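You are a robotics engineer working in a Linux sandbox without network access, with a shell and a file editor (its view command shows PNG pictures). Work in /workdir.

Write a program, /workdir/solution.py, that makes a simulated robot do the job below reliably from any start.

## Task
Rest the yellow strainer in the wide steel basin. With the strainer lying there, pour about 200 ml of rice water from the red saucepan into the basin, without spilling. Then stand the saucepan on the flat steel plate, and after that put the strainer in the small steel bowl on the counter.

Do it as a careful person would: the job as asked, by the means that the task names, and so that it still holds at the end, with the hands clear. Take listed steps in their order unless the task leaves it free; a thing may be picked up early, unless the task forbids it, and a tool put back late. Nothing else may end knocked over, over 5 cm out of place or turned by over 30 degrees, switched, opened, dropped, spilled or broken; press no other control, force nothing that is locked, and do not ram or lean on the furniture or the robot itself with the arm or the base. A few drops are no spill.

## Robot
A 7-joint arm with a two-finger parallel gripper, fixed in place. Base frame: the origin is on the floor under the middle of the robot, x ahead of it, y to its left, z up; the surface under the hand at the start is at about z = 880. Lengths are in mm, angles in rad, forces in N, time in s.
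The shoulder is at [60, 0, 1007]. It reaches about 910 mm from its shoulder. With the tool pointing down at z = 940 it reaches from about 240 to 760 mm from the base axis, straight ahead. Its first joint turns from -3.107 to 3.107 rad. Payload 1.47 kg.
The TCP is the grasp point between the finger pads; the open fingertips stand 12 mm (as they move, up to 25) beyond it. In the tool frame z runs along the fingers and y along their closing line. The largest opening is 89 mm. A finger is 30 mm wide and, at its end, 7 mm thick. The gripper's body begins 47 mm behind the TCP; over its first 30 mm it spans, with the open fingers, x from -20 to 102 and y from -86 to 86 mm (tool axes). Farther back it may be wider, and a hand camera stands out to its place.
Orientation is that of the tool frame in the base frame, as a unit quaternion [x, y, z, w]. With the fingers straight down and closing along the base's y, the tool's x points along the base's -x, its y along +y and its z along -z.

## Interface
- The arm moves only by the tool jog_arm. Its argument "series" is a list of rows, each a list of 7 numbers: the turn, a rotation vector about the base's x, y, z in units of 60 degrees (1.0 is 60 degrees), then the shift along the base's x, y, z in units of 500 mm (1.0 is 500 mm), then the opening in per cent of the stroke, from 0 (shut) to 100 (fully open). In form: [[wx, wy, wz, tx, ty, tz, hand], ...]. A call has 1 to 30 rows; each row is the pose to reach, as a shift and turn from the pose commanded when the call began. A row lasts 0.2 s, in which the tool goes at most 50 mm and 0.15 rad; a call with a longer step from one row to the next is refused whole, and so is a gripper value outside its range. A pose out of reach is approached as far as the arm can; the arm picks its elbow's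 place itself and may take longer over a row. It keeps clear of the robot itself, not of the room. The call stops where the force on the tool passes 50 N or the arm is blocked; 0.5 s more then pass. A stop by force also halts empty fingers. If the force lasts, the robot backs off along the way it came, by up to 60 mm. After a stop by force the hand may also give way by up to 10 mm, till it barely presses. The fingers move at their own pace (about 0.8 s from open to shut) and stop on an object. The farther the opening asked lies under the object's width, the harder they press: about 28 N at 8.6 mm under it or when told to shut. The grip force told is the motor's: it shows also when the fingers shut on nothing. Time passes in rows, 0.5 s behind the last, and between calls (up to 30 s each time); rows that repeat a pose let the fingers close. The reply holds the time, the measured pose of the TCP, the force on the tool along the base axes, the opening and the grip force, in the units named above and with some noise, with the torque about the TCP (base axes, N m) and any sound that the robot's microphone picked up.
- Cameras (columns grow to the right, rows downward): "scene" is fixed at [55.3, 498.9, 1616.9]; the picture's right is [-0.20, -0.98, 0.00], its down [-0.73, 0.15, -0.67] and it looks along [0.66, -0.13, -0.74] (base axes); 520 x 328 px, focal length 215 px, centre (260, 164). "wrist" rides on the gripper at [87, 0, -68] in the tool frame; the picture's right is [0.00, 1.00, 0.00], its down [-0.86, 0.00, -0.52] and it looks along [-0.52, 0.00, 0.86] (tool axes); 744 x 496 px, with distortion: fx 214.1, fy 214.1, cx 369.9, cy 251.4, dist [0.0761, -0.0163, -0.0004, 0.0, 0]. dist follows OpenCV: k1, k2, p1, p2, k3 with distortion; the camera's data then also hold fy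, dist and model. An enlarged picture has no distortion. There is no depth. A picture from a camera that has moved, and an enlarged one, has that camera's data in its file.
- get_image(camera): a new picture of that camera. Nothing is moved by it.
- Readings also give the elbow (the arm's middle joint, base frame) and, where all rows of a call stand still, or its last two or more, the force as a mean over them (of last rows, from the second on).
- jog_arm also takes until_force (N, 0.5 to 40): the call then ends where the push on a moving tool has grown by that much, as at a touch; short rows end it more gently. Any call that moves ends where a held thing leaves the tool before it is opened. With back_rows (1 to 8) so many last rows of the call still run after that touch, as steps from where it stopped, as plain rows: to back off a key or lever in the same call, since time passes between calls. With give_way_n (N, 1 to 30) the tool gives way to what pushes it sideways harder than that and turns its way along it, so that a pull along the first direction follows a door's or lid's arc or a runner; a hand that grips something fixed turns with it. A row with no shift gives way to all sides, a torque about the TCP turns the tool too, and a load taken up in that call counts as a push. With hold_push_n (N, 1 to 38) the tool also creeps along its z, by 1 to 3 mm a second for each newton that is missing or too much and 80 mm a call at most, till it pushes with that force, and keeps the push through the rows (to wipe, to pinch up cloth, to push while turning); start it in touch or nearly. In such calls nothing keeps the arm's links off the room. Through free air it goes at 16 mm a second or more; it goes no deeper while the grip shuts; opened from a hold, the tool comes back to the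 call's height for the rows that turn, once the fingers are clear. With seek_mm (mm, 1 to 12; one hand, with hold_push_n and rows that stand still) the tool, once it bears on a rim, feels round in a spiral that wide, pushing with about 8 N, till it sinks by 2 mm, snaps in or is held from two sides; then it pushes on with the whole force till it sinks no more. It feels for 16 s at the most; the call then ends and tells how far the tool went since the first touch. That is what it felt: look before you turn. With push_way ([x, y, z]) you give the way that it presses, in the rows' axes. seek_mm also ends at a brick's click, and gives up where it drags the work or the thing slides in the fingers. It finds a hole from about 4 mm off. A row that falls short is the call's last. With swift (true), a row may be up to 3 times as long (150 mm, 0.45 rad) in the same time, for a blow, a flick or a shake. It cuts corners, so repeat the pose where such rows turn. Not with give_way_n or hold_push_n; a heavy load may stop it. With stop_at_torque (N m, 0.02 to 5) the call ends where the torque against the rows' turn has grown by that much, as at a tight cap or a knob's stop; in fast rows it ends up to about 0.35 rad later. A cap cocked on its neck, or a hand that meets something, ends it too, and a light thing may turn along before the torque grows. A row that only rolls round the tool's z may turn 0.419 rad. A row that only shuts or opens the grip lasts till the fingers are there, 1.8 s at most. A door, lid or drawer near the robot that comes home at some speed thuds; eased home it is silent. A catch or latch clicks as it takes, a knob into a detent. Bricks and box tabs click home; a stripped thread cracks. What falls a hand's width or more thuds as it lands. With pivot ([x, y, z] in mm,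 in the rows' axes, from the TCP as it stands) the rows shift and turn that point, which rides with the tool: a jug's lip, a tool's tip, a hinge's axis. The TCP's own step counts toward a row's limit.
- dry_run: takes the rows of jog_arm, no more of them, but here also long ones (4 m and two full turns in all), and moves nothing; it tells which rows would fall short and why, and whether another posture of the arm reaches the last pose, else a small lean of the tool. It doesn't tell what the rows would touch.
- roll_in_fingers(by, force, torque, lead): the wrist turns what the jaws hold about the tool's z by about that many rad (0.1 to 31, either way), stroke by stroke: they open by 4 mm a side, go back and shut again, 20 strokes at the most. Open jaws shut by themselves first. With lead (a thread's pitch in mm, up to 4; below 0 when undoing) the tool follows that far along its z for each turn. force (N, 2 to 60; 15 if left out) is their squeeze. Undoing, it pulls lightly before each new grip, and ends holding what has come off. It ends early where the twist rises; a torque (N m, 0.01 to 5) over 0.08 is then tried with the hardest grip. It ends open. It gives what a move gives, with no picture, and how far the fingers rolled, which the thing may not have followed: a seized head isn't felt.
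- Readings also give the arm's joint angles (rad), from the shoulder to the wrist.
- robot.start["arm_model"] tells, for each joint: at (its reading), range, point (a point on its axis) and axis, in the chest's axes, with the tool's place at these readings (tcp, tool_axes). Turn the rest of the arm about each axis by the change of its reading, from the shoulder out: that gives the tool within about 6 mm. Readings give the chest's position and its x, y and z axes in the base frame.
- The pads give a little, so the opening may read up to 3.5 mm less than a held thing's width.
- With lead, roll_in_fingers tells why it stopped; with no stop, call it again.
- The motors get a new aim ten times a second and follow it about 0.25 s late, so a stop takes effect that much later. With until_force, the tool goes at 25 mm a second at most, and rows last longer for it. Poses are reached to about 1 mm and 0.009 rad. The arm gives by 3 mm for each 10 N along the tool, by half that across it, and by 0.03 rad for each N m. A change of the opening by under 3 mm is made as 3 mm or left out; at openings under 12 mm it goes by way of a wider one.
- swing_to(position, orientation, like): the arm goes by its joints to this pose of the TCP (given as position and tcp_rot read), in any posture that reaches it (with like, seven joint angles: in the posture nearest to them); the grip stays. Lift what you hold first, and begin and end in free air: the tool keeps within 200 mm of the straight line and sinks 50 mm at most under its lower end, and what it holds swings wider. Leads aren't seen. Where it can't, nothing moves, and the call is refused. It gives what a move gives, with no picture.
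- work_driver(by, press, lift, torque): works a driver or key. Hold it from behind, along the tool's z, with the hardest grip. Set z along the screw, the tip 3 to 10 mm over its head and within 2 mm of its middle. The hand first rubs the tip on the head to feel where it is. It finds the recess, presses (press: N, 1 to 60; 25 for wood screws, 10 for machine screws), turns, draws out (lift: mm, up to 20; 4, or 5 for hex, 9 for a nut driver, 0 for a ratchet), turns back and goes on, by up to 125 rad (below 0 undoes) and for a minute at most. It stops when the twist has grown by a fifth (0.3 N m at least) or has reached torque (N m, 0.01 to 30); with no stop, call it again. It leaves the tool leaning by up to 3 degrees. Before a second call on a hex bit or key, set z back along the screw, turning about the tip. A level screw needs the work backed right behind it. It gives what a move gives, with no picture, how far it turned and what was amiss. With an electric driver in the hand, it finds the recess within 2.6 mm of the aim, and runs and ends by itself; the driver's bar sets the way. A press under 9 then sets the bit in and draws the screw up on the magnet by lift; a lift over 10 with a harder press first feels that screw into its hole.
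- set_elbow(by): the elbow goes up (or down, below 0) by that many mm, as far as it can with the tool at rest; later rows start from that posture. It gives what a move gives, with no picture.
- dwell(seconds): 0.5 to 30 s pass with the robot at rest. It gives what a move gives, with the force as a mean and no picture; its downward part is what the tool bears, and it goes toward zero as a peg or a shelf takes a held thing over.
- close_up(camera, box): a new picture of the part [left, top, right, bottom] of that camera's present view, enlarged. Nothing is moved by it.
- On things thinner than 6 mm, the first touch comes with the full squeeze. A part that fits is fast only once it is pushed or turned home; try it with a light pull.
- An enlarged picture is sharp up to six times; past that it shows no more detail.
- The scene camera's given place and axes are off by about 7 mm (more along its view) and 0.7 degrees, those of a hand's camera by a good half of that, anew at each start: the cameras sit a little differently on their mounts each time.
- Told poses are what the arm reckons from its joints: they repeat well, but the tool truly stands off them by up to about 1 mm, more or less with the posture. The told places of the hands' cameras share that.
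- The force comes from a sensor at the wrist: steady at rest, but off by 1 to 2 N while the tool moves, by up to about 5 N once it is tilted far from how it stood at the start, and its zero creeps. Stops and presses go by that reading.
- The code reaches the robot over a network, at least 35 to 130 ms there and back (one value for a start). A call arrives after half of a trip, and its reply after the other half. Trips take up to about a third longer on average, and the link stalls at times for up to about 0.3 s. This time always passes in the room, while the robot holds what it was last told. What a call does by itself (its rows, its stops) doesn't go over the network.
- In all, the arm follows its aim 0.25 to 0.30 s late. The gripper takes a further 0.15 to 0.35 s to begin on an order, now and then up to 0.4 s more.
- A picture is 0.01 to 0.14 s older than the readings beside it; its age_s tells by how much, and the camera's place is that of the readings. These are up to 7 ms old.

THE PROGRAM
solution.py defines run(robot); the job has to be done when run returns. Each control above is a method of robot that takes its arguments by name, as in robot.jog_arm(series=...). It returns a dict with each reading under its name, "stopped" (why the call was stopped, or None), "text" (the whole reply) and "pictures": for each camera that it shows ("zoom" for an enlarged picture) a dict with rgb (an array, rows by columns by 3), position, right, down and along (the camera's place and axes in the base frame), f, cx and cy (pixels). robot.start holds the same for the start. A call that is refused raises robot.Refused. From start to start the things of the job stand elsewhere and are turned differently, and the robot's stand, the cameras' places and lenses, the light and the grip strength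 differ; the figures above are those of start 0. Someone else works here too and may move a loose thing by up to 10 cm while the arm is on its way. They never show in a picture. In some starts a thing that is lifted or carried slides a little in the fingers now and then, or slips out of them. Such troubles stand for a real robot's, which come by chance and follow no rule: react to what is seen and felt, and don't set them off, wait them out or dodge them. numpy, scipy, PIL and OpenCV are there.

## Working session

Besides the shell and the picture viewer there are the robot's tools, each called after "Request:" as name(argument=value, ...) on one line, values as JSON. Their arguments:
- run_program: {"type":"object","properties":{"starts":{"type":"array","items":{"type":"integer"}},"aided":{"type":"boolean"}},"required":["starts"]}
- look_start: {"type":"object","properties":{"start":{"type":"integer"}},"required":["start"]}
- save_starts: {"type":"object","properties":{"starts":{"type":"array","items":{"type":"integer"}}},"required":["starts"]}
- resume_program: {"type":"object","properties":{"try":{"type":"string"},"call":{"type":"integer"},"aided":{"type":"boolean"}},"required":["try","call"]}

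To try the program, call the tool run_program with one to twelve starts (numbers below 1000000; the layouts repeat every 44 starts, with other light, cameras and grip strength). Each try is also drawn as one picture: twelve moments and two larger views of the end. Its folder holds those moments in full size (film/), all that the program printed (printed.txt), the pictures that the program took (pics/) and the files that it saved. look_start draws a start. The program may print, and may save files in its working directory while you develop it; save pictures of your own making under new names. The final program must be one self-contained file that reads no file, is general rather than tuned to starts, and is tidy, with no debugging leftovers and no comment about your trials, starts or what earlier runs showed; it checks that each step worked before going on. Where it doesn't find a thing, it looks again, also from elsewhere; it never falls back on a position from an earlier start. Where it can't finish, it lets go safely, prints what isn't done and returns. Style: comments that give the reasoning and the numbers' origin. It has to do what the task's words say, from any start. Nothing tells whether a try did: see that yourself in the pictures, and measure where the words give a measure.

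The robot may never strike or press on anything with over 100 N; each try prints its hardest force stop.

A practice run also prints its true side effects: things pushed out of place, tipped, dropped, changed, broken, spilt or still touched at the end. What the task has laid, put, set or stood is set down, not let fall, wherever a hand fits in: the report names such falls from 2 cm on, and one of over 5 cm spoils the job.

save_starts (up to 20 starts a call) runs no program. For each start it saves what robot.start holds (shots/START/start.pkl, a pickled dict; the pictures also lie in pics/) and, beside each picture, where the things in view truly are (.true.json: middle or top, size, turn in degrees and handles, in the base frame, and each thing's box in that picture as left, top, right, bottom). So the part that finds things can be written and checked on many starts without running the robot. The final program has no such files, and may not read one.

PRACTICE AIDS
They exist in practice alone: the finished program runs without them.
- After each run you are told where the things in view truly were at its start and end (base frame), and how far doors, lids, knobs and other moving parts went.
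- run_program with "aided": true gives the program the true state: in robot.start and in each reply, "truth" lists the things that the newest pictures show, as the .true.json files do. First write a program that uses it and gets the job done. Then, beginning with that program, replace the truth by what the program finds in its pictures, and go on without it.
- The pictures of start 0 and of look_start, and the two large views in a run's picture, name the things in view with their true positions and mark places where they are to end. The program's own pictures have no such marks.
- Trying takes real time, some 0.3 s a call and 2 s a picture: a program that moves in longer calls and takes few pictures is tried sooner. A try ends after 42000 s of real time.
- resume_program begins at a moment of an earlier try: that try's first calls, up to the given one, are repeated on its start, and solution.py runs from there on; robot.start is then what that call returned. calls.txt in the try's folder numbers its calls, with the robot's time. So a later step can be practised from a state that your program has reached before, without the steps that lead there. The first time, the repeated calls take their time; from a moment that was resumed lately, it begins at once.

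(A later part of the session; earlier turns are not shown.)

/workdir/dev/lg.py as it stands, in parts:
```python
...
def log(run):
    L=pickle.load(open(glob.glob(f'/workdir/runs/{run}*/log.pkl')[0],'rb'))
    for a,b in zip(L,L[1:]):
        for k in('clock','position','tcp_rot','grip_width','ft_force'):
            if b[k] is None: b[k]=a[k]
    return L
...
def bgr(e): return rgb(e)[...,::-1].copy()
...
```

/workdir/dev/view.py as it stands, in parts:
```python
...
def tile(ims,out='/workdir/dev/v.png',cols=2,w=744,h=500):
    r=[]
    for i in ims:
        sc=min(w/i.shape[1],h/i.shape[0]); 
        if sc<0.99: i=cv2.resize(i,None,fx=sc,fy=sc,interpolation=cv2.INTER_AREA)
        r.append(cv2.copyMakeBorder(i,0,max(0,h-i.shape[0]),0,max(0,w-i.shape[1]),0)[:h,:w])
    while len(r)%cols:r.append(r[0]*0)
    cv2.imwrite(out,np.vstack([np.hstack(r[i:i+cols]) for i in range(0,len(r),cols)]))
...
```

```bash
cd /workdir && cat dev/build.sh dev/hook.py dev/exp_flow.py dev/lg.py dev/level.py dev/t11.py dev/t12.py dev/t13.py dev/off.py dev/t10.py dev/ev.py; ls -la runs/022_start0 runs/022_start6
```

```text
#!/bin/bash
# build.sh [extra files...]: src parts (+ dev extras) -> solution.py
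cd /workdir; python3 - "$@" <<'P'
import glob,sys
parts=[open(f).read().strip('\n') for f in sorted(glob.glob('src/*.py'))+sys.argv[1:]]
open('solution.py','w').write('\n\n\n'.join(parts)+'\n')
P
python3 -m py_compile solution.py && wc -l solution.py


# ---- dev hook
import pickle, inspect, traceback, time
np.set_printoptions(precision=2,suppress=True,linewidth=170)
LOG=[]; TRUTH={}
class Spy:
    def __init__(s,r): s._r=r; s.start=r.start; s.Refused=r.Refused; s.clock=0; s.note(r.start); s.last={k:r.start[k] for k in('clock','position','tcp_rot','grip_width','ft_force','joint angles')}
    def note(s,o):
        for t in o.get('truth') or []: TRUTH[t['name']]=t
        s.clock=o.get('clock',s.clock)
    def __getattr__(s,n):
        f=getattr(s._r,n)
        def g(**k):
            o=f(**k)
            st=[x.function for x in inspect.stack(0)[1:9] if x.function not in('g','run','<module>','<lambda>','w')]
            if n=='dry_run':
                if 'would fall short' in o: print('  DRY',str(o['would fall short'])[:120])
                return o
            s.note(o)
            e={q:o.get(q) for q in('clock','position','tcp_rot','grip_width','grasp_force','ft_force','mean force','moment','joint angles','stopped','truth')}; e['call']=n; s.last={**getattr(s,'last',{}),**{k:v for k,v in e.items() if v is not None and k in('clock','position','tcp_rot','grip_width','ft_force','joint angles')}}; e.update(s.last); e['stack']=st
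            if o.get('pictures'):
                p=dict(list(o['pictures'].values())[0]); p['rgb']=cv2.imencode('.png',p['rgb'])[1]; e['pic']=p
                e['job']=dict(frames={k.name:v.copy() for k,v in JOB.frames.items()},held=JOB.held and JOB.held.name,grasp=JOB.grasp,err=JOB.camera_error)
            LOG.append(e)
            if o.get('stopped') and 'set_down' not in st: print('  STOP',st[:4],o['stopped'][:90])
            if 'sound' in o['text'].lower() or 'heard' in o['text'].lower(): print('  SOUND',st[:4],[l for l in o['text'].split('\n') if 'sound' in l.lower() or 'heard' in l.lower()])
            return o
        return g
def tp(name):
    t=TRUTH.get(name)
    if not t: return None
    y=np.radians(t['yaw']); off={'saucepan':76,'strainer':43}.get(name,0)
    return np.array(t['centre'][:2])-off*np.array([np.cos(y),np.sin(y)]),y
def spy(cls,name,fn):
    f=getattr(cls,name)
    def w(s,*a,**k):
        r=f(s,*a,**k); fn(s,r,*a,**k); return r
    setattr(cls,name,w)
def _loc(j,r,thing,*a,**k):
    F=j.frames[thing]; t=tp(thing.name)
    bad=t is not None and np.linalg.norm(F[:2,3]-t[0])>5
    if VERB or bad: print(f'{j.robot.clock:5.0f} loc {thing.name[-6:]} {F[:3,3].round()} h{np.degrees(heading_of(F)):.0f} t{np.degrees(tilt_of(F)):.0f}', '' if t is None else f"err {np.linalg.norm(F[:2,3]-t[0]):.0f} {np.degrees(wrap(heading_of(F)-t[1])) if thing in(PAN,STRAINER) else 0:.0f} t{TRUTH[thing.name].get('tilt')}")
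def _take(j,r,thing,*a,**k):
    g=j.grasp; t=to_arm_terms(g)
    print(f'{j.robot.clock:5.0f} took {thing.name} phi{np.degrees(np.arctan2(g[1,3],g[0,3])):.0f} lean{np.degrees(t[4:]).round()} w{j.arm.width} {r:.2f}N g{j.arm.reply["grasp_force"]}')
VERB=0
_pres=presence
def presence(v,t,f):
    r=_pres(v,t,f); PRES.append(t.name.split()[-1][:3]+('-' if r is None else f'{r:.1f}')); return r
PRES=[]
_gl=Worker.glance
def _g(s):
    g=s.grasp; r=_gl(s)
    if g is not s.grasp:
        d=g@np.linalg.inv(s.grasp); m=displacement(s.held,np.eye(4),d)
        if m>6: print(f'{s.robot.clock:5.0f} slid {s.held.name} {(g[:3,3]-s.grasp[:3,3]).round()} {np.degrees(tilt_of(d)):.0f}deg')
    return r
Worker.glance=_g
spy(Job,'locate',_loc); spy(Job,'take',_take)
_init=Job.__init__
def _i(s,r):
    global JOB; JOB=s; _init(s,r)
Job.__init__=_i
_run=run
def run(robot):
    r=Spy(robot)
    try: _run(r)
    except Exception: print(traceback.format_exc()[-700:])
    finally: print('end',round(r.clock),len(LOG),'calls',sum('pic' in e for e in LOG),'pics',*PRES); pickle.dump(LOG,open('log.pkl','wb'))
exec(open('/workdir/dev/level.py').read())
def scene_level(j,tag):
    """dev: water level in the standing pan by the scene camera"""
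    try:
        F=j.frames[PAN]; v0=View(j.robot.start['pictures']['scene']); u=v0.project(apply(F,[0,0,60])); h=max(28,130*v0.focal[0]/np.linalg.norm(F[:3,3]-v0.position))
        o=j.robot.close_up(camera='scene',box=[int(max(0,u[0]-h*1.3)),int(max(0,u[1]-h)),int(min(519,u[0]+h*1.3)),int(min(327,u[1]+h))]); v=View(o['pictures']['zoom']); LOG[-1]['tag']=tag; LOG[-1]['F']=F
        foot=F[2,3]-880; f=find_rim(v,PAN._replace(height=75+foot),F[:2,3],35); r=freeboard(v,standing(f[0],0,F[2,3])); LEV.append(f'{tag} {r[0]:.1f}~{r[1]:.1f}/{r[2]}')
    except Exception as x: LEV.append(f'{tag} ?')
LEV=[]
spy(Job,'survey',lambda j,r: scene_level(j,'L0'))
spy(Job,'put_strainer_in_bowl',lambda j,r: (scene_level(j,'L1'),print('LEVEL',*LEV,f'weighed {j.poured:.0f}')))
def zoom_at(robot,p,h=24):
    v0=View(robot.start['pictures']['scene']); u=v0.project(p)
    try: robot.close_up(camera='scene',box=[int(u[0]-1.6*h*1.2),int(u[1]-h*1.2),int(u[0]+1.6*h*1.2),int(u[1]+h*1.2)])
    except robot.Refused: pass
def _pour(self):
    arm=self.arm
    self.take_pan([self.pouring, self.on_plate])
    self.tilts=lambda: np.r_[0,np.linspace(WEIGHING_TILT,np.radians(44),5)]
    tools, tilts = self.approach(BASIN, lambda: self.pouring(self.grasp)), self.tilts()
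    def tilt(begin, end, rate, hold=0):
        rows = int(np.ceil(np.degrees(abs(end - begin)) / rate / ROW))
        angles = np.r_[np.full(round(hold / ROW), begin), np.linspace(begin, end, max(rows, 1) + 1)[1:]]
        arm.run(through(tools, np.interp(angles, tilts, np.arange(len(tilts)))))
    def check():
        w=arm.weigh(2)
        for k in range(2): self.robot.get_image(camera='wrist'); LOG[-1]['tag']='check'
        return w
    tilt(0,WEIGHING_TILT,8); w0=w=check(); b=np.radians(24); out=[]
    for a in (33,37):
        a=np.radians(a); tilt(WEIGHING_TILT,b,8); tilt(b,a,2); b=a-0.07
        zoom_at(self.robot,np.r_[self.place(BASIN),970]); LOG[-1]['tag']='stream'
        tilt(a,WEIGHING_TILT,10,1.6); w=check(); out.append(round((w0-w)/NEWTON_PER_ML))
    print('cum',out,'lip z',[round(apply(t@np.linalg.inv(self.grasp),circle(80.5,75))[:,2].min()) for t in tools])
    self.poured=(w0-w)/NEWTON_PER_ML
    tilt(WEIGHING_TILT,0,8)
Job.pour=_pour
exec(open('/workdir/dev/ev.py').read())
from view import tile
def log(run):
    L=pickle.load(open(glob.glob(f'/workdir/runs/{run}*/log.pkl')[0],'rb'))
    for a,b in zip(L,L[1:]):
        for k in('clock','position','tcp_rot','grip_width','ft_force'):
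            if b[k] is None: b[k]=a[k]
    return L
def pose(e):
    T=shift(e['position']); T[:3,:3]=Rotation.from_quat(e['tcp_rot']).as_matrix(); return T
def rgb(e): return cv2.imdecode(e['pic']['rgb'],1)
def view(e,hide=True):
    v=View({**e['pic'],'rgb':rgb(e)}); v.correct(e['job']['err'])
    if hide: v.hide_hand(pose(e),e['grip_width'])
    return v
def pics(L): return [e for e in L if 'pic' in e]
def truth(e): return {t['name']:t for t in e['truth'] or []}
def draw(im,v,P,col=(0,0,255)):
    for u in v.project(P).reshape(-1,2): cv2.circle(im,(int(round(u[0]*16)),int(round(u[1]*16))),16,col,-1,cv2.LINE_AA,4)
def bgr(e): return rgb(e)[...,::-1].copy()
if __name__=='__main__' and len(sys.argv)>1 and sys.argv[0].endswith('lg.py'):
    L=log(sys.argv[1]); a,b=(int(x) for x in sys.argv[2:4]) if len(sys.argv)>3 else (0,9999); n=-1
    for i,e in enumerate(L):
        n+='pic' in e
        if a<=e['clock']<=b: print(i,f"{e['clock']:.0f}",e['call'][:3],n if 'pic' in e else '',[s for s in e['stack'] if s not in('jog','follow')][:2],np.round(e['position']).astype(int),e['grip_width'],e.get('mean force') or e['ft_force'],(e['stopped'] or '')[:30])
def inner(z): return np.interp(z,[3,68],[69.3,73.2])
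def freeboard(v,F,show=None):
    """water level above the pan's foot, from rim edge and water edge on the far wall"""
    eye=apply(np.linalg.inv(F),v.position); n=circle(1.0,n=180)
    zs=np.arange(8,58,0.2)
    P=n[:,None]*inner(zs)[None,:,None]+zs[None,:,None]*Z
    # visible through the mouth
    t=(75-P[...,2])/(eye[2]-P[...,2]); M=P+(eye-P)*t[...,None]; vis=np.linalg.norm(M[...,:2],axis=-1)<72
    facing=((eye-P)*-n[:,None]).sum(-1)/np.linalg.norm(eye-P,axis=-1)
    g,seen=v.sample(apply(F,P),v.rgb[...,1]); ok=(vis&seen&(facing>0.3))
    g=cv2.GaussianBlur(g,(0,0),sigmaX=2,sigmaY=0.01)
    d=(g[:,:-10]-g[:,10:])*(ok[:,:-10]&ok[:,10:]); b=d.argmax(1); good=(d.max(1)>0.5*np.percentile(d.max(1),90))&(d.max(1)>10)
    if good.sum()<10: return None
    z=zs[5:-5][b][good]
    return np.median(z),z.std(),good.sum()
exec(open('/workdir/dev/lg.py').read().split("if __name__")[0]); exec(open('/workdir/dev/level.py').read())
for run in sys.argv[1].split(','):
  L=log(run)
  for i,e in enumerate(L):
    if 'pic' not in e or e['job']['held']=='saucepan' or not e['job']['err'].any(): continue
    t=truth(e).get('saucepan')
    if not t: continue
    v=view(e); p,y=tpos(truth(e),'saucepan'); foot=t['foot_top_z'][0]-880
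    d=np.linalg.norm(v.position-np.r_[p,950])
    if d>480: continue
    f=find_rim(v,PAN._replace(height=75+foot),p,10)
    if not f: continue
    r=freeboard(v,standing(f[0],y,880+foot))
    if r: print(run,i,f'd{d:.0f} foot{foot:.0f} level {r[0]:.1f} sd {r[1]:.1f} n{r[2]}')
exec(open('/workdir/dev/lg.py').read().split("if __name__")[0])
def inner(z): return np.interp(z,[3,68],[69.3,73.2])
def level(v,F):
    eye=apply(np.linalg.inv(F),v.position); n=circle(1.0,n=180)
    zs=np.arange(8,58,0.2)
    P=n[:,None]*inner(zs)[None,:,None]+zs[None,:,None]*Z
    t=(75-P[...,2])/(eye[2]-P[...,2]); M=P+(eye-P)*t[...,None]; vis=np.linalg.norm(M[...,:2],axis=-1)<72
    g,seen=v.sample(apply(F,P),v.rgb[...,1]); ok=(vis&seen)
    g=cv2.GaussianBlur(g,(0,0),sigmaX=2,sigmaY=0.01)
    d=(g[:,:-10]-g[:,10:])*(ok[:,:-10]&ok[:,10:]); b=d.argmax(1); good=(d.max(1)>0.5*np.percentile(d.max(1),90))&(d.max(1)>10)
    z=zs[5:-5][b][good]; E=n[good]*inner(z)[:,None]+z[:,None]*Z
    zw=(apply(F,E)[:,2]-F[2,3])/F[2,2]
    s,inl=robust_fit(np.c_[np.ones(len(z)),n[good,:2]],zw-np.median(zw),0.4,[1e-3,1e-3,1e-3])
    return np.median(zw),zw.std(),good.sum(),np.median(zw)+s[0],np.degrees(s[1:]/71),E
ims=[]
for run in sys.argv[1].split(','):
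  L=log(run)
  for i,e in enumerate(L):
    if 'pic' not in e or e['job']['held']!='saucepan': continue
    v=view(e); G=e['job']['grasp']; F=find_pan_in_hand(v,pose(e)@np.linalg.inv(G),G)
    if F is None: print(run,i,None); continue
    r=level(v,F); print(run,i,f'tilt {np.degrees(tilt_of(F)):.1f} level {r[0]:.1f} sd {r[1]:.1f} n{r[2]} plane {r[3]:.1f}',r[4].round(1))
exec(open('/workdir/dev/lg.py').read().split("if __name__")[0])
for r in sys.argv[1].split(','):
    L=log(r); G=None; print(r)
    for i,e in enumerate(L):
        if 'pic' in e and e['job']['held']=='saucepan' and e['call']=='get_image':
            if G is None: G=e['job']['grasp']
            t=truth(e).get('saucepan'); T=pose(e)@np.linalg.inv(G); B=pose(e)@np.linalg.inv(e['job']['grasp'])
            if t is None: continue
            print(' ',i,round(e['clock']),'tilt',t['tilt'],'nom',round(np.degrees(tilt_of(T))),'d',((np.array(t['centre'])-apply(T,[76,0,42]))@T[:3,:3]).round(),'yaw',round(np.degrees(wrap(np.radians(t['yaw'])-heading_of(T)))),'w',e['grip_width'],'| belief off',round(displacement(PAN,T,B)))
exec(open('/workdir/dev/ev.py').read())
import json
class Fake:
    class Refused(Exception): pass
    def __init__(s,n): s.start=pickle.load(open(f'/workdir/shots/{n}/start.pkl','rb'))
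def truth_of(n):
    tr={}
    for f in glob.glob(f'/workdir/shots/{n}/pics/*.true.json'):
        d=json.load(open(f)); d=d if isinstance(d,list) else d.get('things',d)
        for t in d: tr[t['name']]=t
    return tr
def job_of(n):
    j=Job(Fake(n)); tr=truth_of(n)
    for th in BODIES:
        if th.name not in tr: return None
        p,y=tpos(tr,th.name); j.frames[th]=standing(p,y,COUNTER+(40 if th is STRAINER else 0))
    return j
exec(open('/workdir/dev/off.py').read())
for n in range(32):
    j=job_of(n)
    if j is None: print(n,'missing'); continue
    G=[(shift([130, 0, -2.5]) @ turn(flip * Z) @ DOWN @ turn(lean * Y) @ shift(-9.5 * Z), 0) for flip in (np.pi,0) for lean in np.radians([-15,0, 20, 35])]
    st=lambda g:(strainer_station(BASIN,j.place(BASIN))@g,0,[BASIN])
    c=j.rate_grasps(STRAINER,G,[st])[1]
    a,r=polar(j.place(STRAINER))
    print(n,f'r{r:.0f} h{np.degrees(wrap(heading_of(j.frames[STRAINER])-a)):.0f}',c.round(1),'basin',round(polar(j.place(BASIN))[1]),'bowl',round(polar(j.place(BOWL))[1]),'pan',round(polar(j.place(PAN))[1]),'plate',round(polar(j.place(PLATE))[1]))
import glob,pickle,time,sys,re
sys.path.insert(0,'/workdir/dev')
for f in sorted(glob.glob('/workdir/src/[0-7]*.py')): exec(compile(open(f).read(),f,'exec'))
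np.set_printoptions(precision=2,suppress=True,linewidth=170)
def mk(e):
    v=View(e['pic']); v.hide_hand(e['pose'],89); return v
def tpos(tr,name):
    t=tr[name]; y=np.radians(t['yaw']); off={'saucepan':76,'strainer':43}.get(name,0)
    return np.array(t['centre'][:2])-off*np.array([np.cos(y),np.sin(y)]),y
def datasets():
    for f in sorted(glob.glob('/workdir/runs/*/data.pkl')): yield f.split('/')[-2][4:],pickle.load(open(f,'rb'))
runs/022_start0:
total 19504
drwxr-xr-x  2 agent agent     4096 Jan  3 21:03 .
drwxr-xr-x 51 agent agent     4096 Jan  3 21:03 ..
-rw-r--r--  1 agent agent     2867 Jan  1  1970 calls.txt
-rw-r--r--  1 agent agent  1864541 Jan  1  1970 film.png
-rw-r--r--  1 agent agent 18006921 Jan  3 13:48 log.pkl
-rw-r--r--  1 agent agent      517 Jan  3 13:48 printed.txt
-rw-r--r--  1 agent agent    76535 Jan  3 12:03 solution.py

runs/022_start6:
total 18212
drwxr-xr-x  2 agent agent     4096 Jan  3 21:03 .
drwxr-xr-x 51 agent agent     4096 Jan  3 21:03 ..
-rw-r--r--  1 agent agent     2764 Jan  1  1970 calls.txt
-rw-r--r--  1 agent agent  1478699 Jan  1  1970 film.png
-rw-r--r--  1 agent agent 17071501 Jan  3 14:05 log.pkl
-rw-r--r--  1 agent agent     1302 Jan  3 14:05 printed.txt
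-rw-r--r--  1 agent agent    76535 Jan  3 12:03 solution.py
```

```bash
cd /workdir && cat runs/022_start*/printed.txt; cat dev/view.py; python3 dev/t13.py 022_start0,022_start1,022_start6,022_start7
```

```text
   48 took strainer phi-0 lean[ -0. -20.] w25.2 0.29N g27.9
   96 slid saucepan [ 1.  1. -4.] 2deg
   96 took saucepan phi-115 lean[-3.  2.] w4.7 8.13N g27.0
  112 slid saucepan [-1. -1.  1.] 2deg
  117 slid saucepan [ 1.  2. -5.] 3deg
cum [72, 137] lip z [1068, 1039, 1020, 1011, 1005, 996]
  162 slid saucepan [-1. -3.  5.] 2deg
  208 took strainer phi0 lean[ -0. -35.] w25.2 0.27N g27.8
LEVEL L0 ? L1 27.8~0.4/47 weighed 137
end 236 130 calls 37 pics str0.9 bas1.0 sau1.3 bas1.0 bas1.0 pla1.0 pla1.0 str0.9 bow1.0
   54 took strainer phi0 lean[ 0. -0.] w25.3 0.06N g28.1
  104 slid saucepan [-0. -4.  2.] 2deg
  104 took saucepan phi-90 lean[  2. -15.] w5.9 8.52N g28.0
  110 slid saucepan [-0. -4.  8.] 2deg
  116 slid saucepan [ -0.   2. -13.] 1deg
  118 slid saucepan [-1.  1. -6.] 7deg
  120 slid saucepan [-0. -0.  7.] 9deg
  121 slid saucepan [ 0. -3.  5.] 4deg
  123 slid saucepan [-0. -2.  7.] 2deg
  TROUBLE things won't keep still by the steel basin
  130 slid saucepan [ -0.   3. -12.] 2deg
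  137 slid saucepan [-1. -2. -1.] 7deg
  139 slid saucepan [-1. -4. 11.] 6deg
  141 slid saucepan [ 0. -0.  4.] 3deg
  143 slid saucepan [ -0.   2. -11.] 0deg
cum [-19, 148] lip z [1068, 1040, 1019, 1009, 1004, 998]
  197 slid saucepan [-0. -2.  5.] 6deg
  TROUBLE a move ended early (fell short)
  TROUBLE a move ended early (fell short)
  TROUBLE the saucepan met something on the way down
  275 slid saucepan [  0.   2. -14.] 10deg
  284 slid saucepan [ -1.   4. -15.] 7deg
  288 slid saucepan [ 0. -5.  5.] 2deg
  TROUBLE the saucepan met something on the way down
  TROUBLE the saucepan met something on the way down
e 1564, in run
    try: _run(r)
         ~~~~^^^
  File "solution.py", line 1496, in run
    job.attempt(step)
    ~~~~~~~~~~~^^^^^^
  File "solution.py", line 1490, in attempt
    raise last
  File "solution.py", line 1484, in attempt
    self.empty_hand()
    ~~~~~~~~~~~~~~~^^
  File "solution.py", line 1473, in empty_hand
    self.set_down(self.go(set_down_station(self.origin[None], 90) @ self.grasp, 0.0, below)[1])
    ~~~~~~~~~~~~~^^^^^^^^^^^^^^^^^^^^^^^^^^^^^^^^^^^^^^^^^^^^^^^^^^^^^^^^^^^^^^^^^^^^^^^^^^^^^^
  File "solution.py", line 1336, in set_down
    raise Trouble(f"the {self.held.name} met something on the way down")
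<run_path>.Trouble: the saucepan met something on the way down

end 316 157 calls 42 pics str0.9 bas1.0 sau0.6 bas- bas- bas- bas- bas- bas- bas- bas- bas- bas- pla0.9 pla0.9 pla0.9 pla1.0 pla0.9
   50 took strainer phi-0 lean[  0. -20.] w25.2 0.09N g27.9
  105 slid saucepan [0. 4. 5.] 6deg
  105 took saucepan phi90 lean[-2. -2.] w5.2 8.18N g27.5
cum [160, 204] lip z [1067, 1039, 1017, 1011, 1005, 996]
  166 slid saucepan [-0.  4.  3.] 2deg
  TROUBLE the saucepan met something on the way down
  TROUBLE the saucepan met something on the way down
  TROUBLE the saucepan met something on the way down
  TROUBLE the saucepan met something on the way down
  TROUBLE the saucepan met something on the way down
e 1564, in run
    try: _run(r)
         ~~~~^^^
  File "solution.py", line 1496, in run
    job.attempt(step)
    ~~~~~~~~~~~^^^^^^
  File "solution.py", line 1490, in attempt
    raise last
  File "solution.py", line 1484, in attempt
    self.empty_hand()
    ~~~~~~~~~~~~~~~^^
  File "solution.py", line 1473, in empty_hand
    self.set_down(self.go(set_down_station(self.origin[None], 90) @ self.grasp, 0.0, below)[1])
    ~~~~~~~~~~~~~^^^^^^^^^^^^^^^^^^^^^^^^^^^^^^^^^^^^^^^^^^^^^^^^^^^^^^^^^^^^^^^^^^^^^^^^^^^^^^
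  File "solution.py", line 1336, in set_down
    raise Trouble(f"the {self.held.name} met something on the way down")
<run_path>.Trouble: the saucepan met something on the way down

end 244 125 calls 33 pics str0.8 bas- sau1.2 bas1.0 pla1.0 pla1.0 pla1.0 pla1.0 pla1.0
   50 took strainer phi0 lean[-0. -0.] w25.1 0.26N g27.0
  107 took saucepan phi115 lean[2. 1.] w4.9 8.20N g25.6
  119 slid saucepan [-2.  4.  6.] 3deg
  126 slid saucepan [ 2. -2. -9.] 4deg
cum [93, 153] lip z [1067, 1039, 1020, 1011, 1005, 997]
  176 slid saucepan [-0.  1.  4.] 1deg
  193 loc ucepan [397. 294. 884.] h175 t0 err 6 -3 t0
  TROUBLE there is no clear way within reach
  TROUBLE there is no clear way within reach
  TROUBLE there is no clear way within reach
  TROUBLE there is no clear way within reach
  TROUBLE there is no clear way within reach
approach(thing, lambda: self.rate_grasps(thing, grasps, stations))
                          ~~~~~~~~~~~~~^^^^^^^^^^^^^^^^^^^^^^^^^^^^^^^^^^^^^^^^^^^^^^^^^^^^^^^^^^
  File "solution.py", line 1271, in approach
    tools, grasp = self.go(*station()), self.grasp
                   ~~~~~~~^^^^^^^^^^^^
  File "solution.py", line 1126, in go
    return tools[self.planner.go(tools, costs, body, self.room(), GENTLE if self.held is PAN else BRISK)]
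                 ~~~~~~~~~~~~~~~^^^^^^^^^^^^^^^^^^^^^^^^^^^^^^^^^^^^^^^^^^^^^^^^^^^^^^^^^^^^^^^^^^^^^^^^
  File "solution.py", line 1086, in go
    raise Trouble("there is no clear way within reach")
<run_path>.Trouble: there is no clear way within reach

end 259 142 calls 44 pics str0.8 bas- sau1.3 bas1.0 bas1.0 pla1.0
import sys,pickle,cv2,numpy as np
def load(f):
    if f.endswith('.pkl'):
        o=pickle.load(open(f,'rb')); p=list(o['pictures'].values())[0]; return p['rgb'][:,:,::-1].copy()
    return cv2.imread(f)
def tile(ims,out='/workdir/dev/v.png',cols=2,w=744,h=500):
    r=[]
    for i in ims:
        sc=min(w/i.shape[1],h/i.shape[0]); 
        if sc<0.99: i=cv2.resize(i,None,fx=sc,fy=sc,interpolation=cv2.INTER_AREA)
        r.append(cv2.copyMakeBorder(i,0,max(0,h-i.shape[0]),0,max(0,w-i.shape[1]),0)[:h,:w])
    while len(r)%cols:r.append(r[0]*0)
    cv2.imwrite(out,np.vstack([np.hstack(r[i:i+cols]) for i in range(0,len(r),cols)]))
if __name__=='__main__':
    tile([load(f) for f in sys.argv[1:]])
022_start0
  50 96 tilt 2 nom 0 d [ 1. -2.  2.] yaw 0 w 4.7 | belief off 0
  56 112 tilt 2 nom 2 d [ 0.  1. -2.] yaw 2 w 5.2 | belief off 11
  59 117 tilt 2 nom 1 d [-1.  2. -7.] yaw 2 w 6.0 | belief off 4
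  61 119 tilt 1 nom 3 d [-1.  2. -6.] yaw 2 w 6.0 | belief off 20
  64 124 tilt 13 nom 12 d [-1.  2. -6.] yaw 2 w 6.0 | belief off 20
  65 124 tilt 13 nom 12 d [-1.  2. -6.] yaw 2 w 6.0 | belief off 20
  71 138 tilt 13 nom 13 d [-1.  1. -6.] yaw 2 w 6.0 | belief off 20
  72 138 tilt 13 nom 13 d [-1.  1. -6.] yaw 2 w 6.0 | belief off 20
  78 153 tilt 13 nom 13 d [-1.  2. -6.] yaw 2 w 6.0 | belief off 20
  79 153 tilt 13 nom 13 d [-1.  2. -6.] yaw 2 w 6.0 | belief off 20
  83 162 tilt 1 nom 3 d [-1.  1. -6.] yaw 2 w 6.0 | belief off 20
  88 171 tilt 1 nom 1 d [-1.  2. -6.] yaw 2 w 6.0 | belief off 6
  90 172 tilt 1 nom 0 d [-1.  2. -7.] yaw 2 w 6.0 | belief off 8
022_start1
  52 104 tilt 1 nom 0 d [ 1. -2.  1.] yaw 0 w 5.9 | belief off 0
  55 110 tilt 15 nom 2 d [-10.   5. -41.] yaw 6 w 10.3 | belief off 10
  58 116 tilt 16 nom 3 d [ -9.   4. -40.] yaw 6 w 10.3 | belief off 22
  60 118 tilt 17 nom 4 d [-10.   5. -40.] yaw 6 w 10.3 | belief off 13
  62 120 tilt 23 nom 10 d [-10.   4. -40.] yaw 4 w 10.3 | belief off 28
  64 121 tilt 14 nom 2 d [-10.   4. -41.] yaw 6 w 10.3 | belief off 7
  66 123 tilt 17 nom 5 d [-10.   5. -40.] yaw 5 w 10.3 | belief off 20
  70 130 tilt 16 nom 4 d [ -9.   4. -40.] yaw 5 w 10.3 | belief off 23
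  73 137 tilt 13 nom 2 d [-10.   4. -41.] yaw 6 w 10.3 | belief off 9
  75 139 tilt 18 nom 8 d [ -6.   4. -37.] yaw 5 w 10.3 | belief off 27
  77 141 tilt 11 nom 1 d [ -8.   5. -37.] yaw 6 w 10.3 | belief off 20
  79 143 tilt 12 nom 3 d [ -7.   5. -34.] yaw 6 w 10.3 | belief off 30
  81 144 tilt 15 nom 5 d [ -6.   5. -35.] yaw 6 w 10.3 | belief off 21
  84 149 tilt 25 nom 17 d [ -7.   7. -34.] yaw 4 w 10.3 | belief off 21
  85 149 tilt 25 nom 17 d [ -7.   7. -34.] yaw 4 w 10.3 | belief off 21
  91 164 tilt 27 nom 18 d [ -9.   7. -36.] yaw 4 w 9.9 | belief off 21
  92 164 tilt 27 nom 18 d [ -9.   7. -36.] yaw 4 w 9.9 | belief off 21
  98 178 tilt 27 nom 17 d [-11.   7. -38.] yaw 4 w 9.9 | belief off 21
  99 178 tilt 27 nom 17 d [-11.   7. -38.] yaw 4 w 9.9 | belief off 21
  106 197 tilt 18 nom 5 d [-12.   9. -50.] yaw 10 w 10.3 | belief off 21
  128 256 tilt 13 nom 2 d [ -4.   7. -52.] yaw 9 w 10.3 | belief off 16
  134 275 tilt 4 nom 2 d [ -3.  13. -38.] yaw 9 w 10.3 | belief off 16
  140 284 tilt 6 nom 9 d [ -4.   5. -59.] yaw 10 w 10.3 | belief off 35
  142 286 tilt 3 nom 15 d [ -4.   5. -58.] yaw 11 w 10.3 | belief off 64
  144 288 tilt 4 nom 16 d [ -3.   5. -59.] yaw 11 w 10.3 | belief off 64
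  146 290 tilt 5 nom 18 d [ -3.   5. -59.] yaw 11 w 10.3 | belief off 64
022_start6
  55 105 tilt 1 nom 0 d [1. 0. 2.] yaw -1 w 5.2 | belief off 0
  58 110 tilt 5 nom 6 d [ 0. -0.  2.] yaw -1 w 5.2 | belief off 25
  61 116 tilt 5 nom 7 d [ 1. -1.  2.] yaw -1 w 5.2 | belief off 25
  64 121 tilt 19 nom 20 d [ 1. -0.  2.] yaw -1 w 5.5 | belief off 25
  65 121 tilt 19 nom 20 d [ 1. -0.  2.] yaw -1 w 5.5 | belief off 25
  71 136 tilt 18 nom 20 d [ 1. -0.  3.] yaw -1 w 5.2 | belief off 25
  72 136 tilt 18 nom 20 d [ 1. -0.  3.] yaw -1 w 5.2 | belief off 25
  78 151 tilt 19 nom 20 d [ 1. -1.  3.] yaw -1 w 5.2 | belief off 25
  79 151 tilt 19 nom 20 d [ 1. -1.  3.] yaw -1 w 5.2 | belief off 25
  84 166 tilt 10 nom 7 d [ -2.   0. -10.] yaw 0 w 6.0 | belief off 25
  87 171 tilt 8 nom 6 d [ -2.   0. -10.] yaw 0 w 6.0 | belief off 26
  89 173 tilt 8 nom 5 d [-1. -1. -9.] yaw -1 w 6.0 | belief off 26
  95 182 tilt 9 nom 6 d [-2.  0. -9.] yaw 0 w 6.0 | belief off 26
  98 188 tilt 8 nom 6 d [-1. -0. -9.] yaw 0 w 6.0 | belief off 26
  111 219 tilt 11 nom 5 d [ -3.   1. -14.] yaw 0 w 6.5 | belief off 26
  114 224 tilt 11 nom 5 d [ -3.   0. -14.] yaw 0 w 6.5 | belief off 26
  116 226 tilt 10 nom 5 d [ -3.   0. -14.] yaw 0 w 6.5 | belief off 27
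022_start7
  56 107 tilt 1 nom 0 d [1. 2. 3.] yaw 1 w 4.9 | belief off 0
  61 119 tilt 2 nom 3 d [1. 2. 2.] yaw 0 w 4.9 | belief off 5
  64 126 tilt 5 nom 4 d [-0. -2. -4.] yaw -2 w 5.7 | belief off 23
  66 127 tilt 1 nom 1 d [-0. -2. -5.] yaw -2 w 5.7 | belief off 8
  69 133 tilt 15 nom 14 d [-0. -2. -5.] yaw -2 w 5.7 | belief off 8
  70 133 tilt 15 nom 14 d [-0. -2. -5.] yaw -2 w 5.7 | belief off 8
  76 147 tilt 15 nom 14 d [-0. -2. -4.] yaw -2 w 5.7 | belief off 8
  77 147 tilt 15 nom 14 d [-0. -2. -4.] yaw -2 w 5.7 | belief off 8
  83 162 tilt 15 nom 15 d [-0. -2. -5.] yaw -2 w 5.7 | belief off 8
  84 162 tilt 15 nom 15 d [-0. -2. -5.] yaw -2 w 5.7 | belief off 8
  89 176 tilt 1 nom 1 d [-0. -2. -1.] yaw -2 w 4.3 | belief off 8
  92 181 tilt 1 nom 1 d [-0. -2.  0.] yaw -2 w 4.3 | belief off 4
```

```bash
cd /workdir && cat > dev/a1.py <<'E'
exec(open('/workdir/dev/lg.py').read().split("if __name__")[0])
ims=[]
for r in ('022_start0','022_start6','022_start7'):
    L=log(r); c=[e for e in L if e.get('tag')=='check']
    print(r,len(c),[L.index(e) if 0 else None for e in c[:0]])
    ims+=[bgr(c[0]),bgr(c[-1])]
im=np.vstack([np.hstack(ims[i:i+2]) for i in range(0,6,2)])
cv2.imwrite('dev/v.png',im)
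E
python3 dev/a1.py
```

```text
022_start0 6 []
022_start6 6 []
022_start7 6 []
```

View /workdir/dev/v.png

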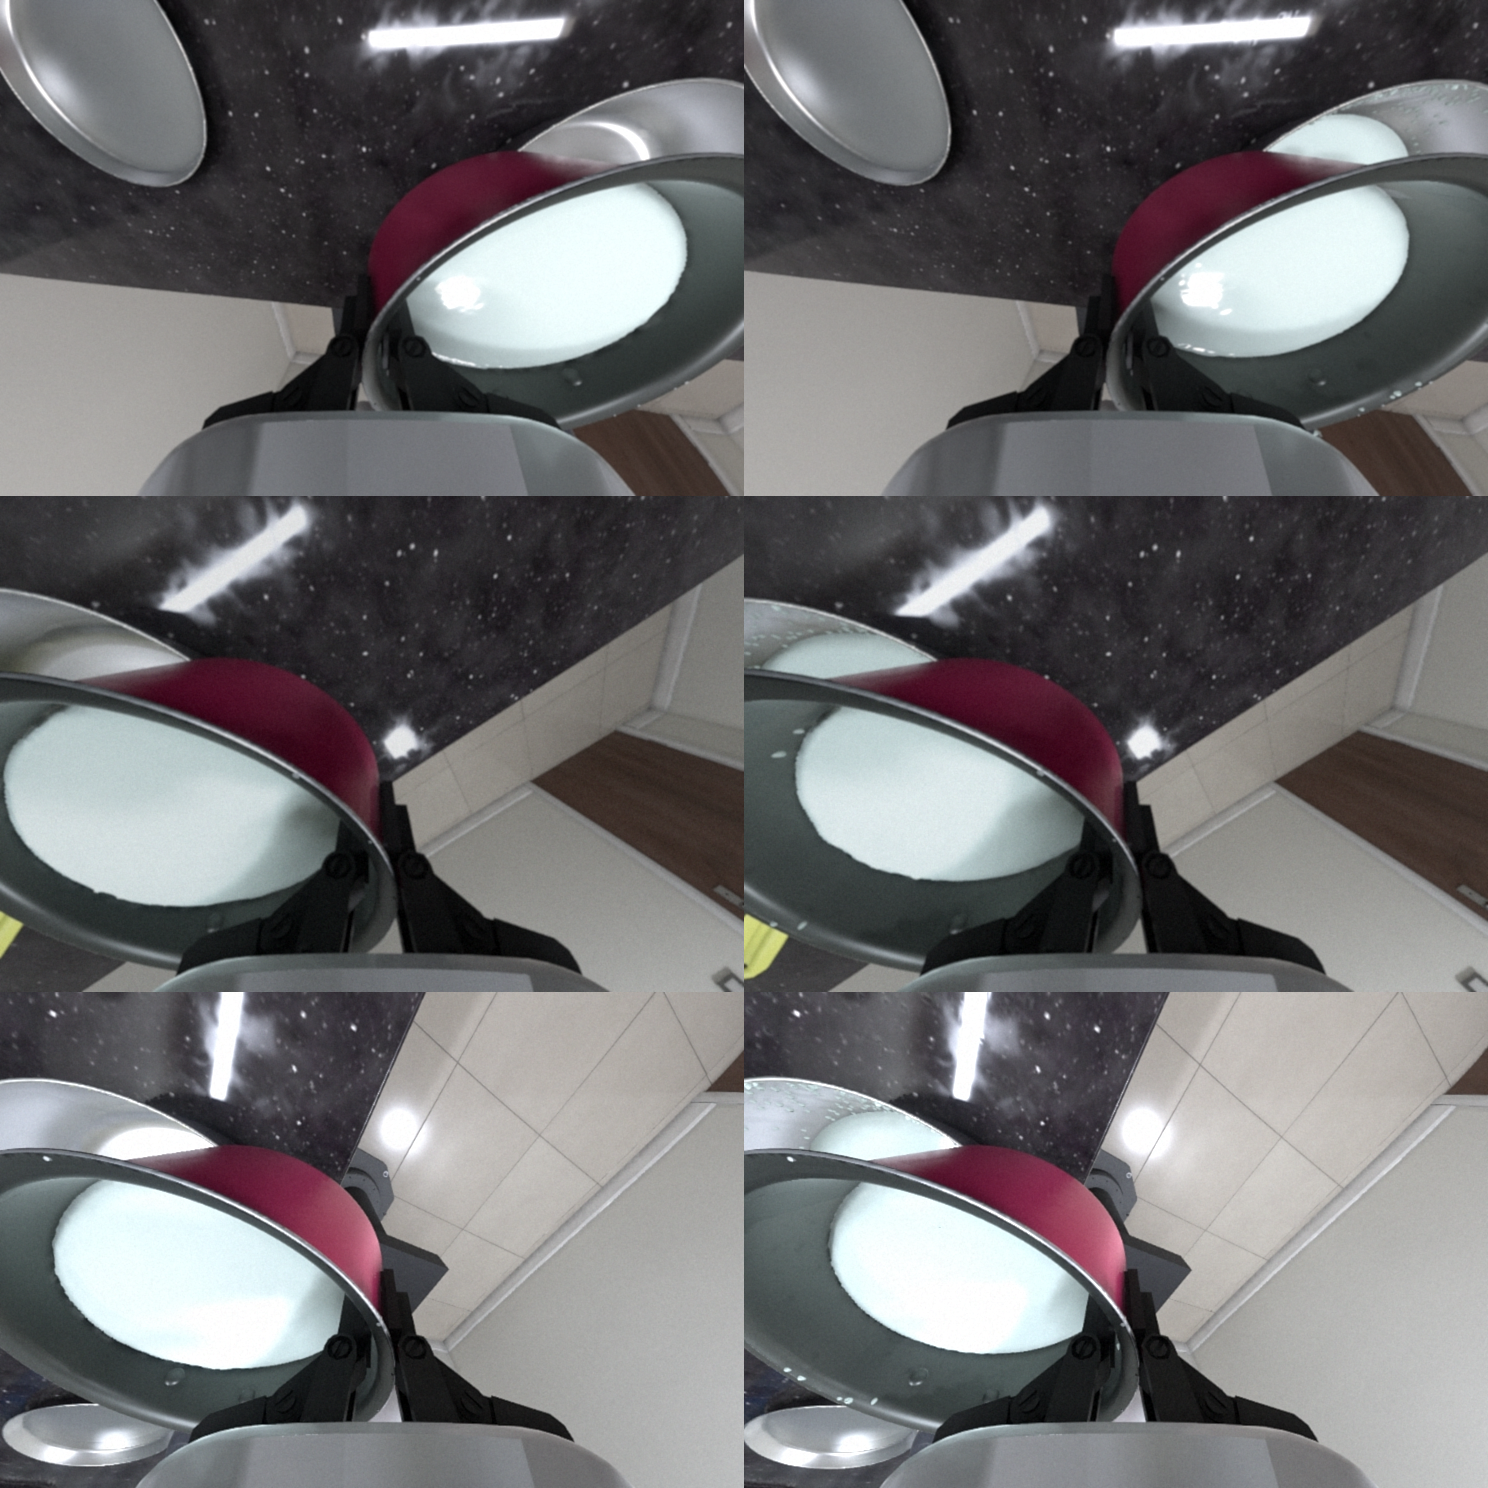

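```bash
cd /workdir && cat > dev/a1.py <<'E'
exec(open('/workdir/dev/lg.py').read().split("if __name__")[0])
ims=[]
for r in ('022_start0','022_start6','022_start7','022_start1'):
    L=log(r); c=[e for e in L if e.get('tag')=='stream' and 'pic' in e]
    ims+=[bgr(e) for e in c]; print([i.shape for i in ims[-2:]])
tile(ims,cols=3,w=520,h=330)
E
python3 dev/a1.py
```

```text
[(328, 520, 3), (328, 520, 3)]
[(328, 520, 3), (328, 520, 3)]
[(328, 520, 3), (328, 520, 3)]
[(328, 520, 3), (328, 520, 3)]
```

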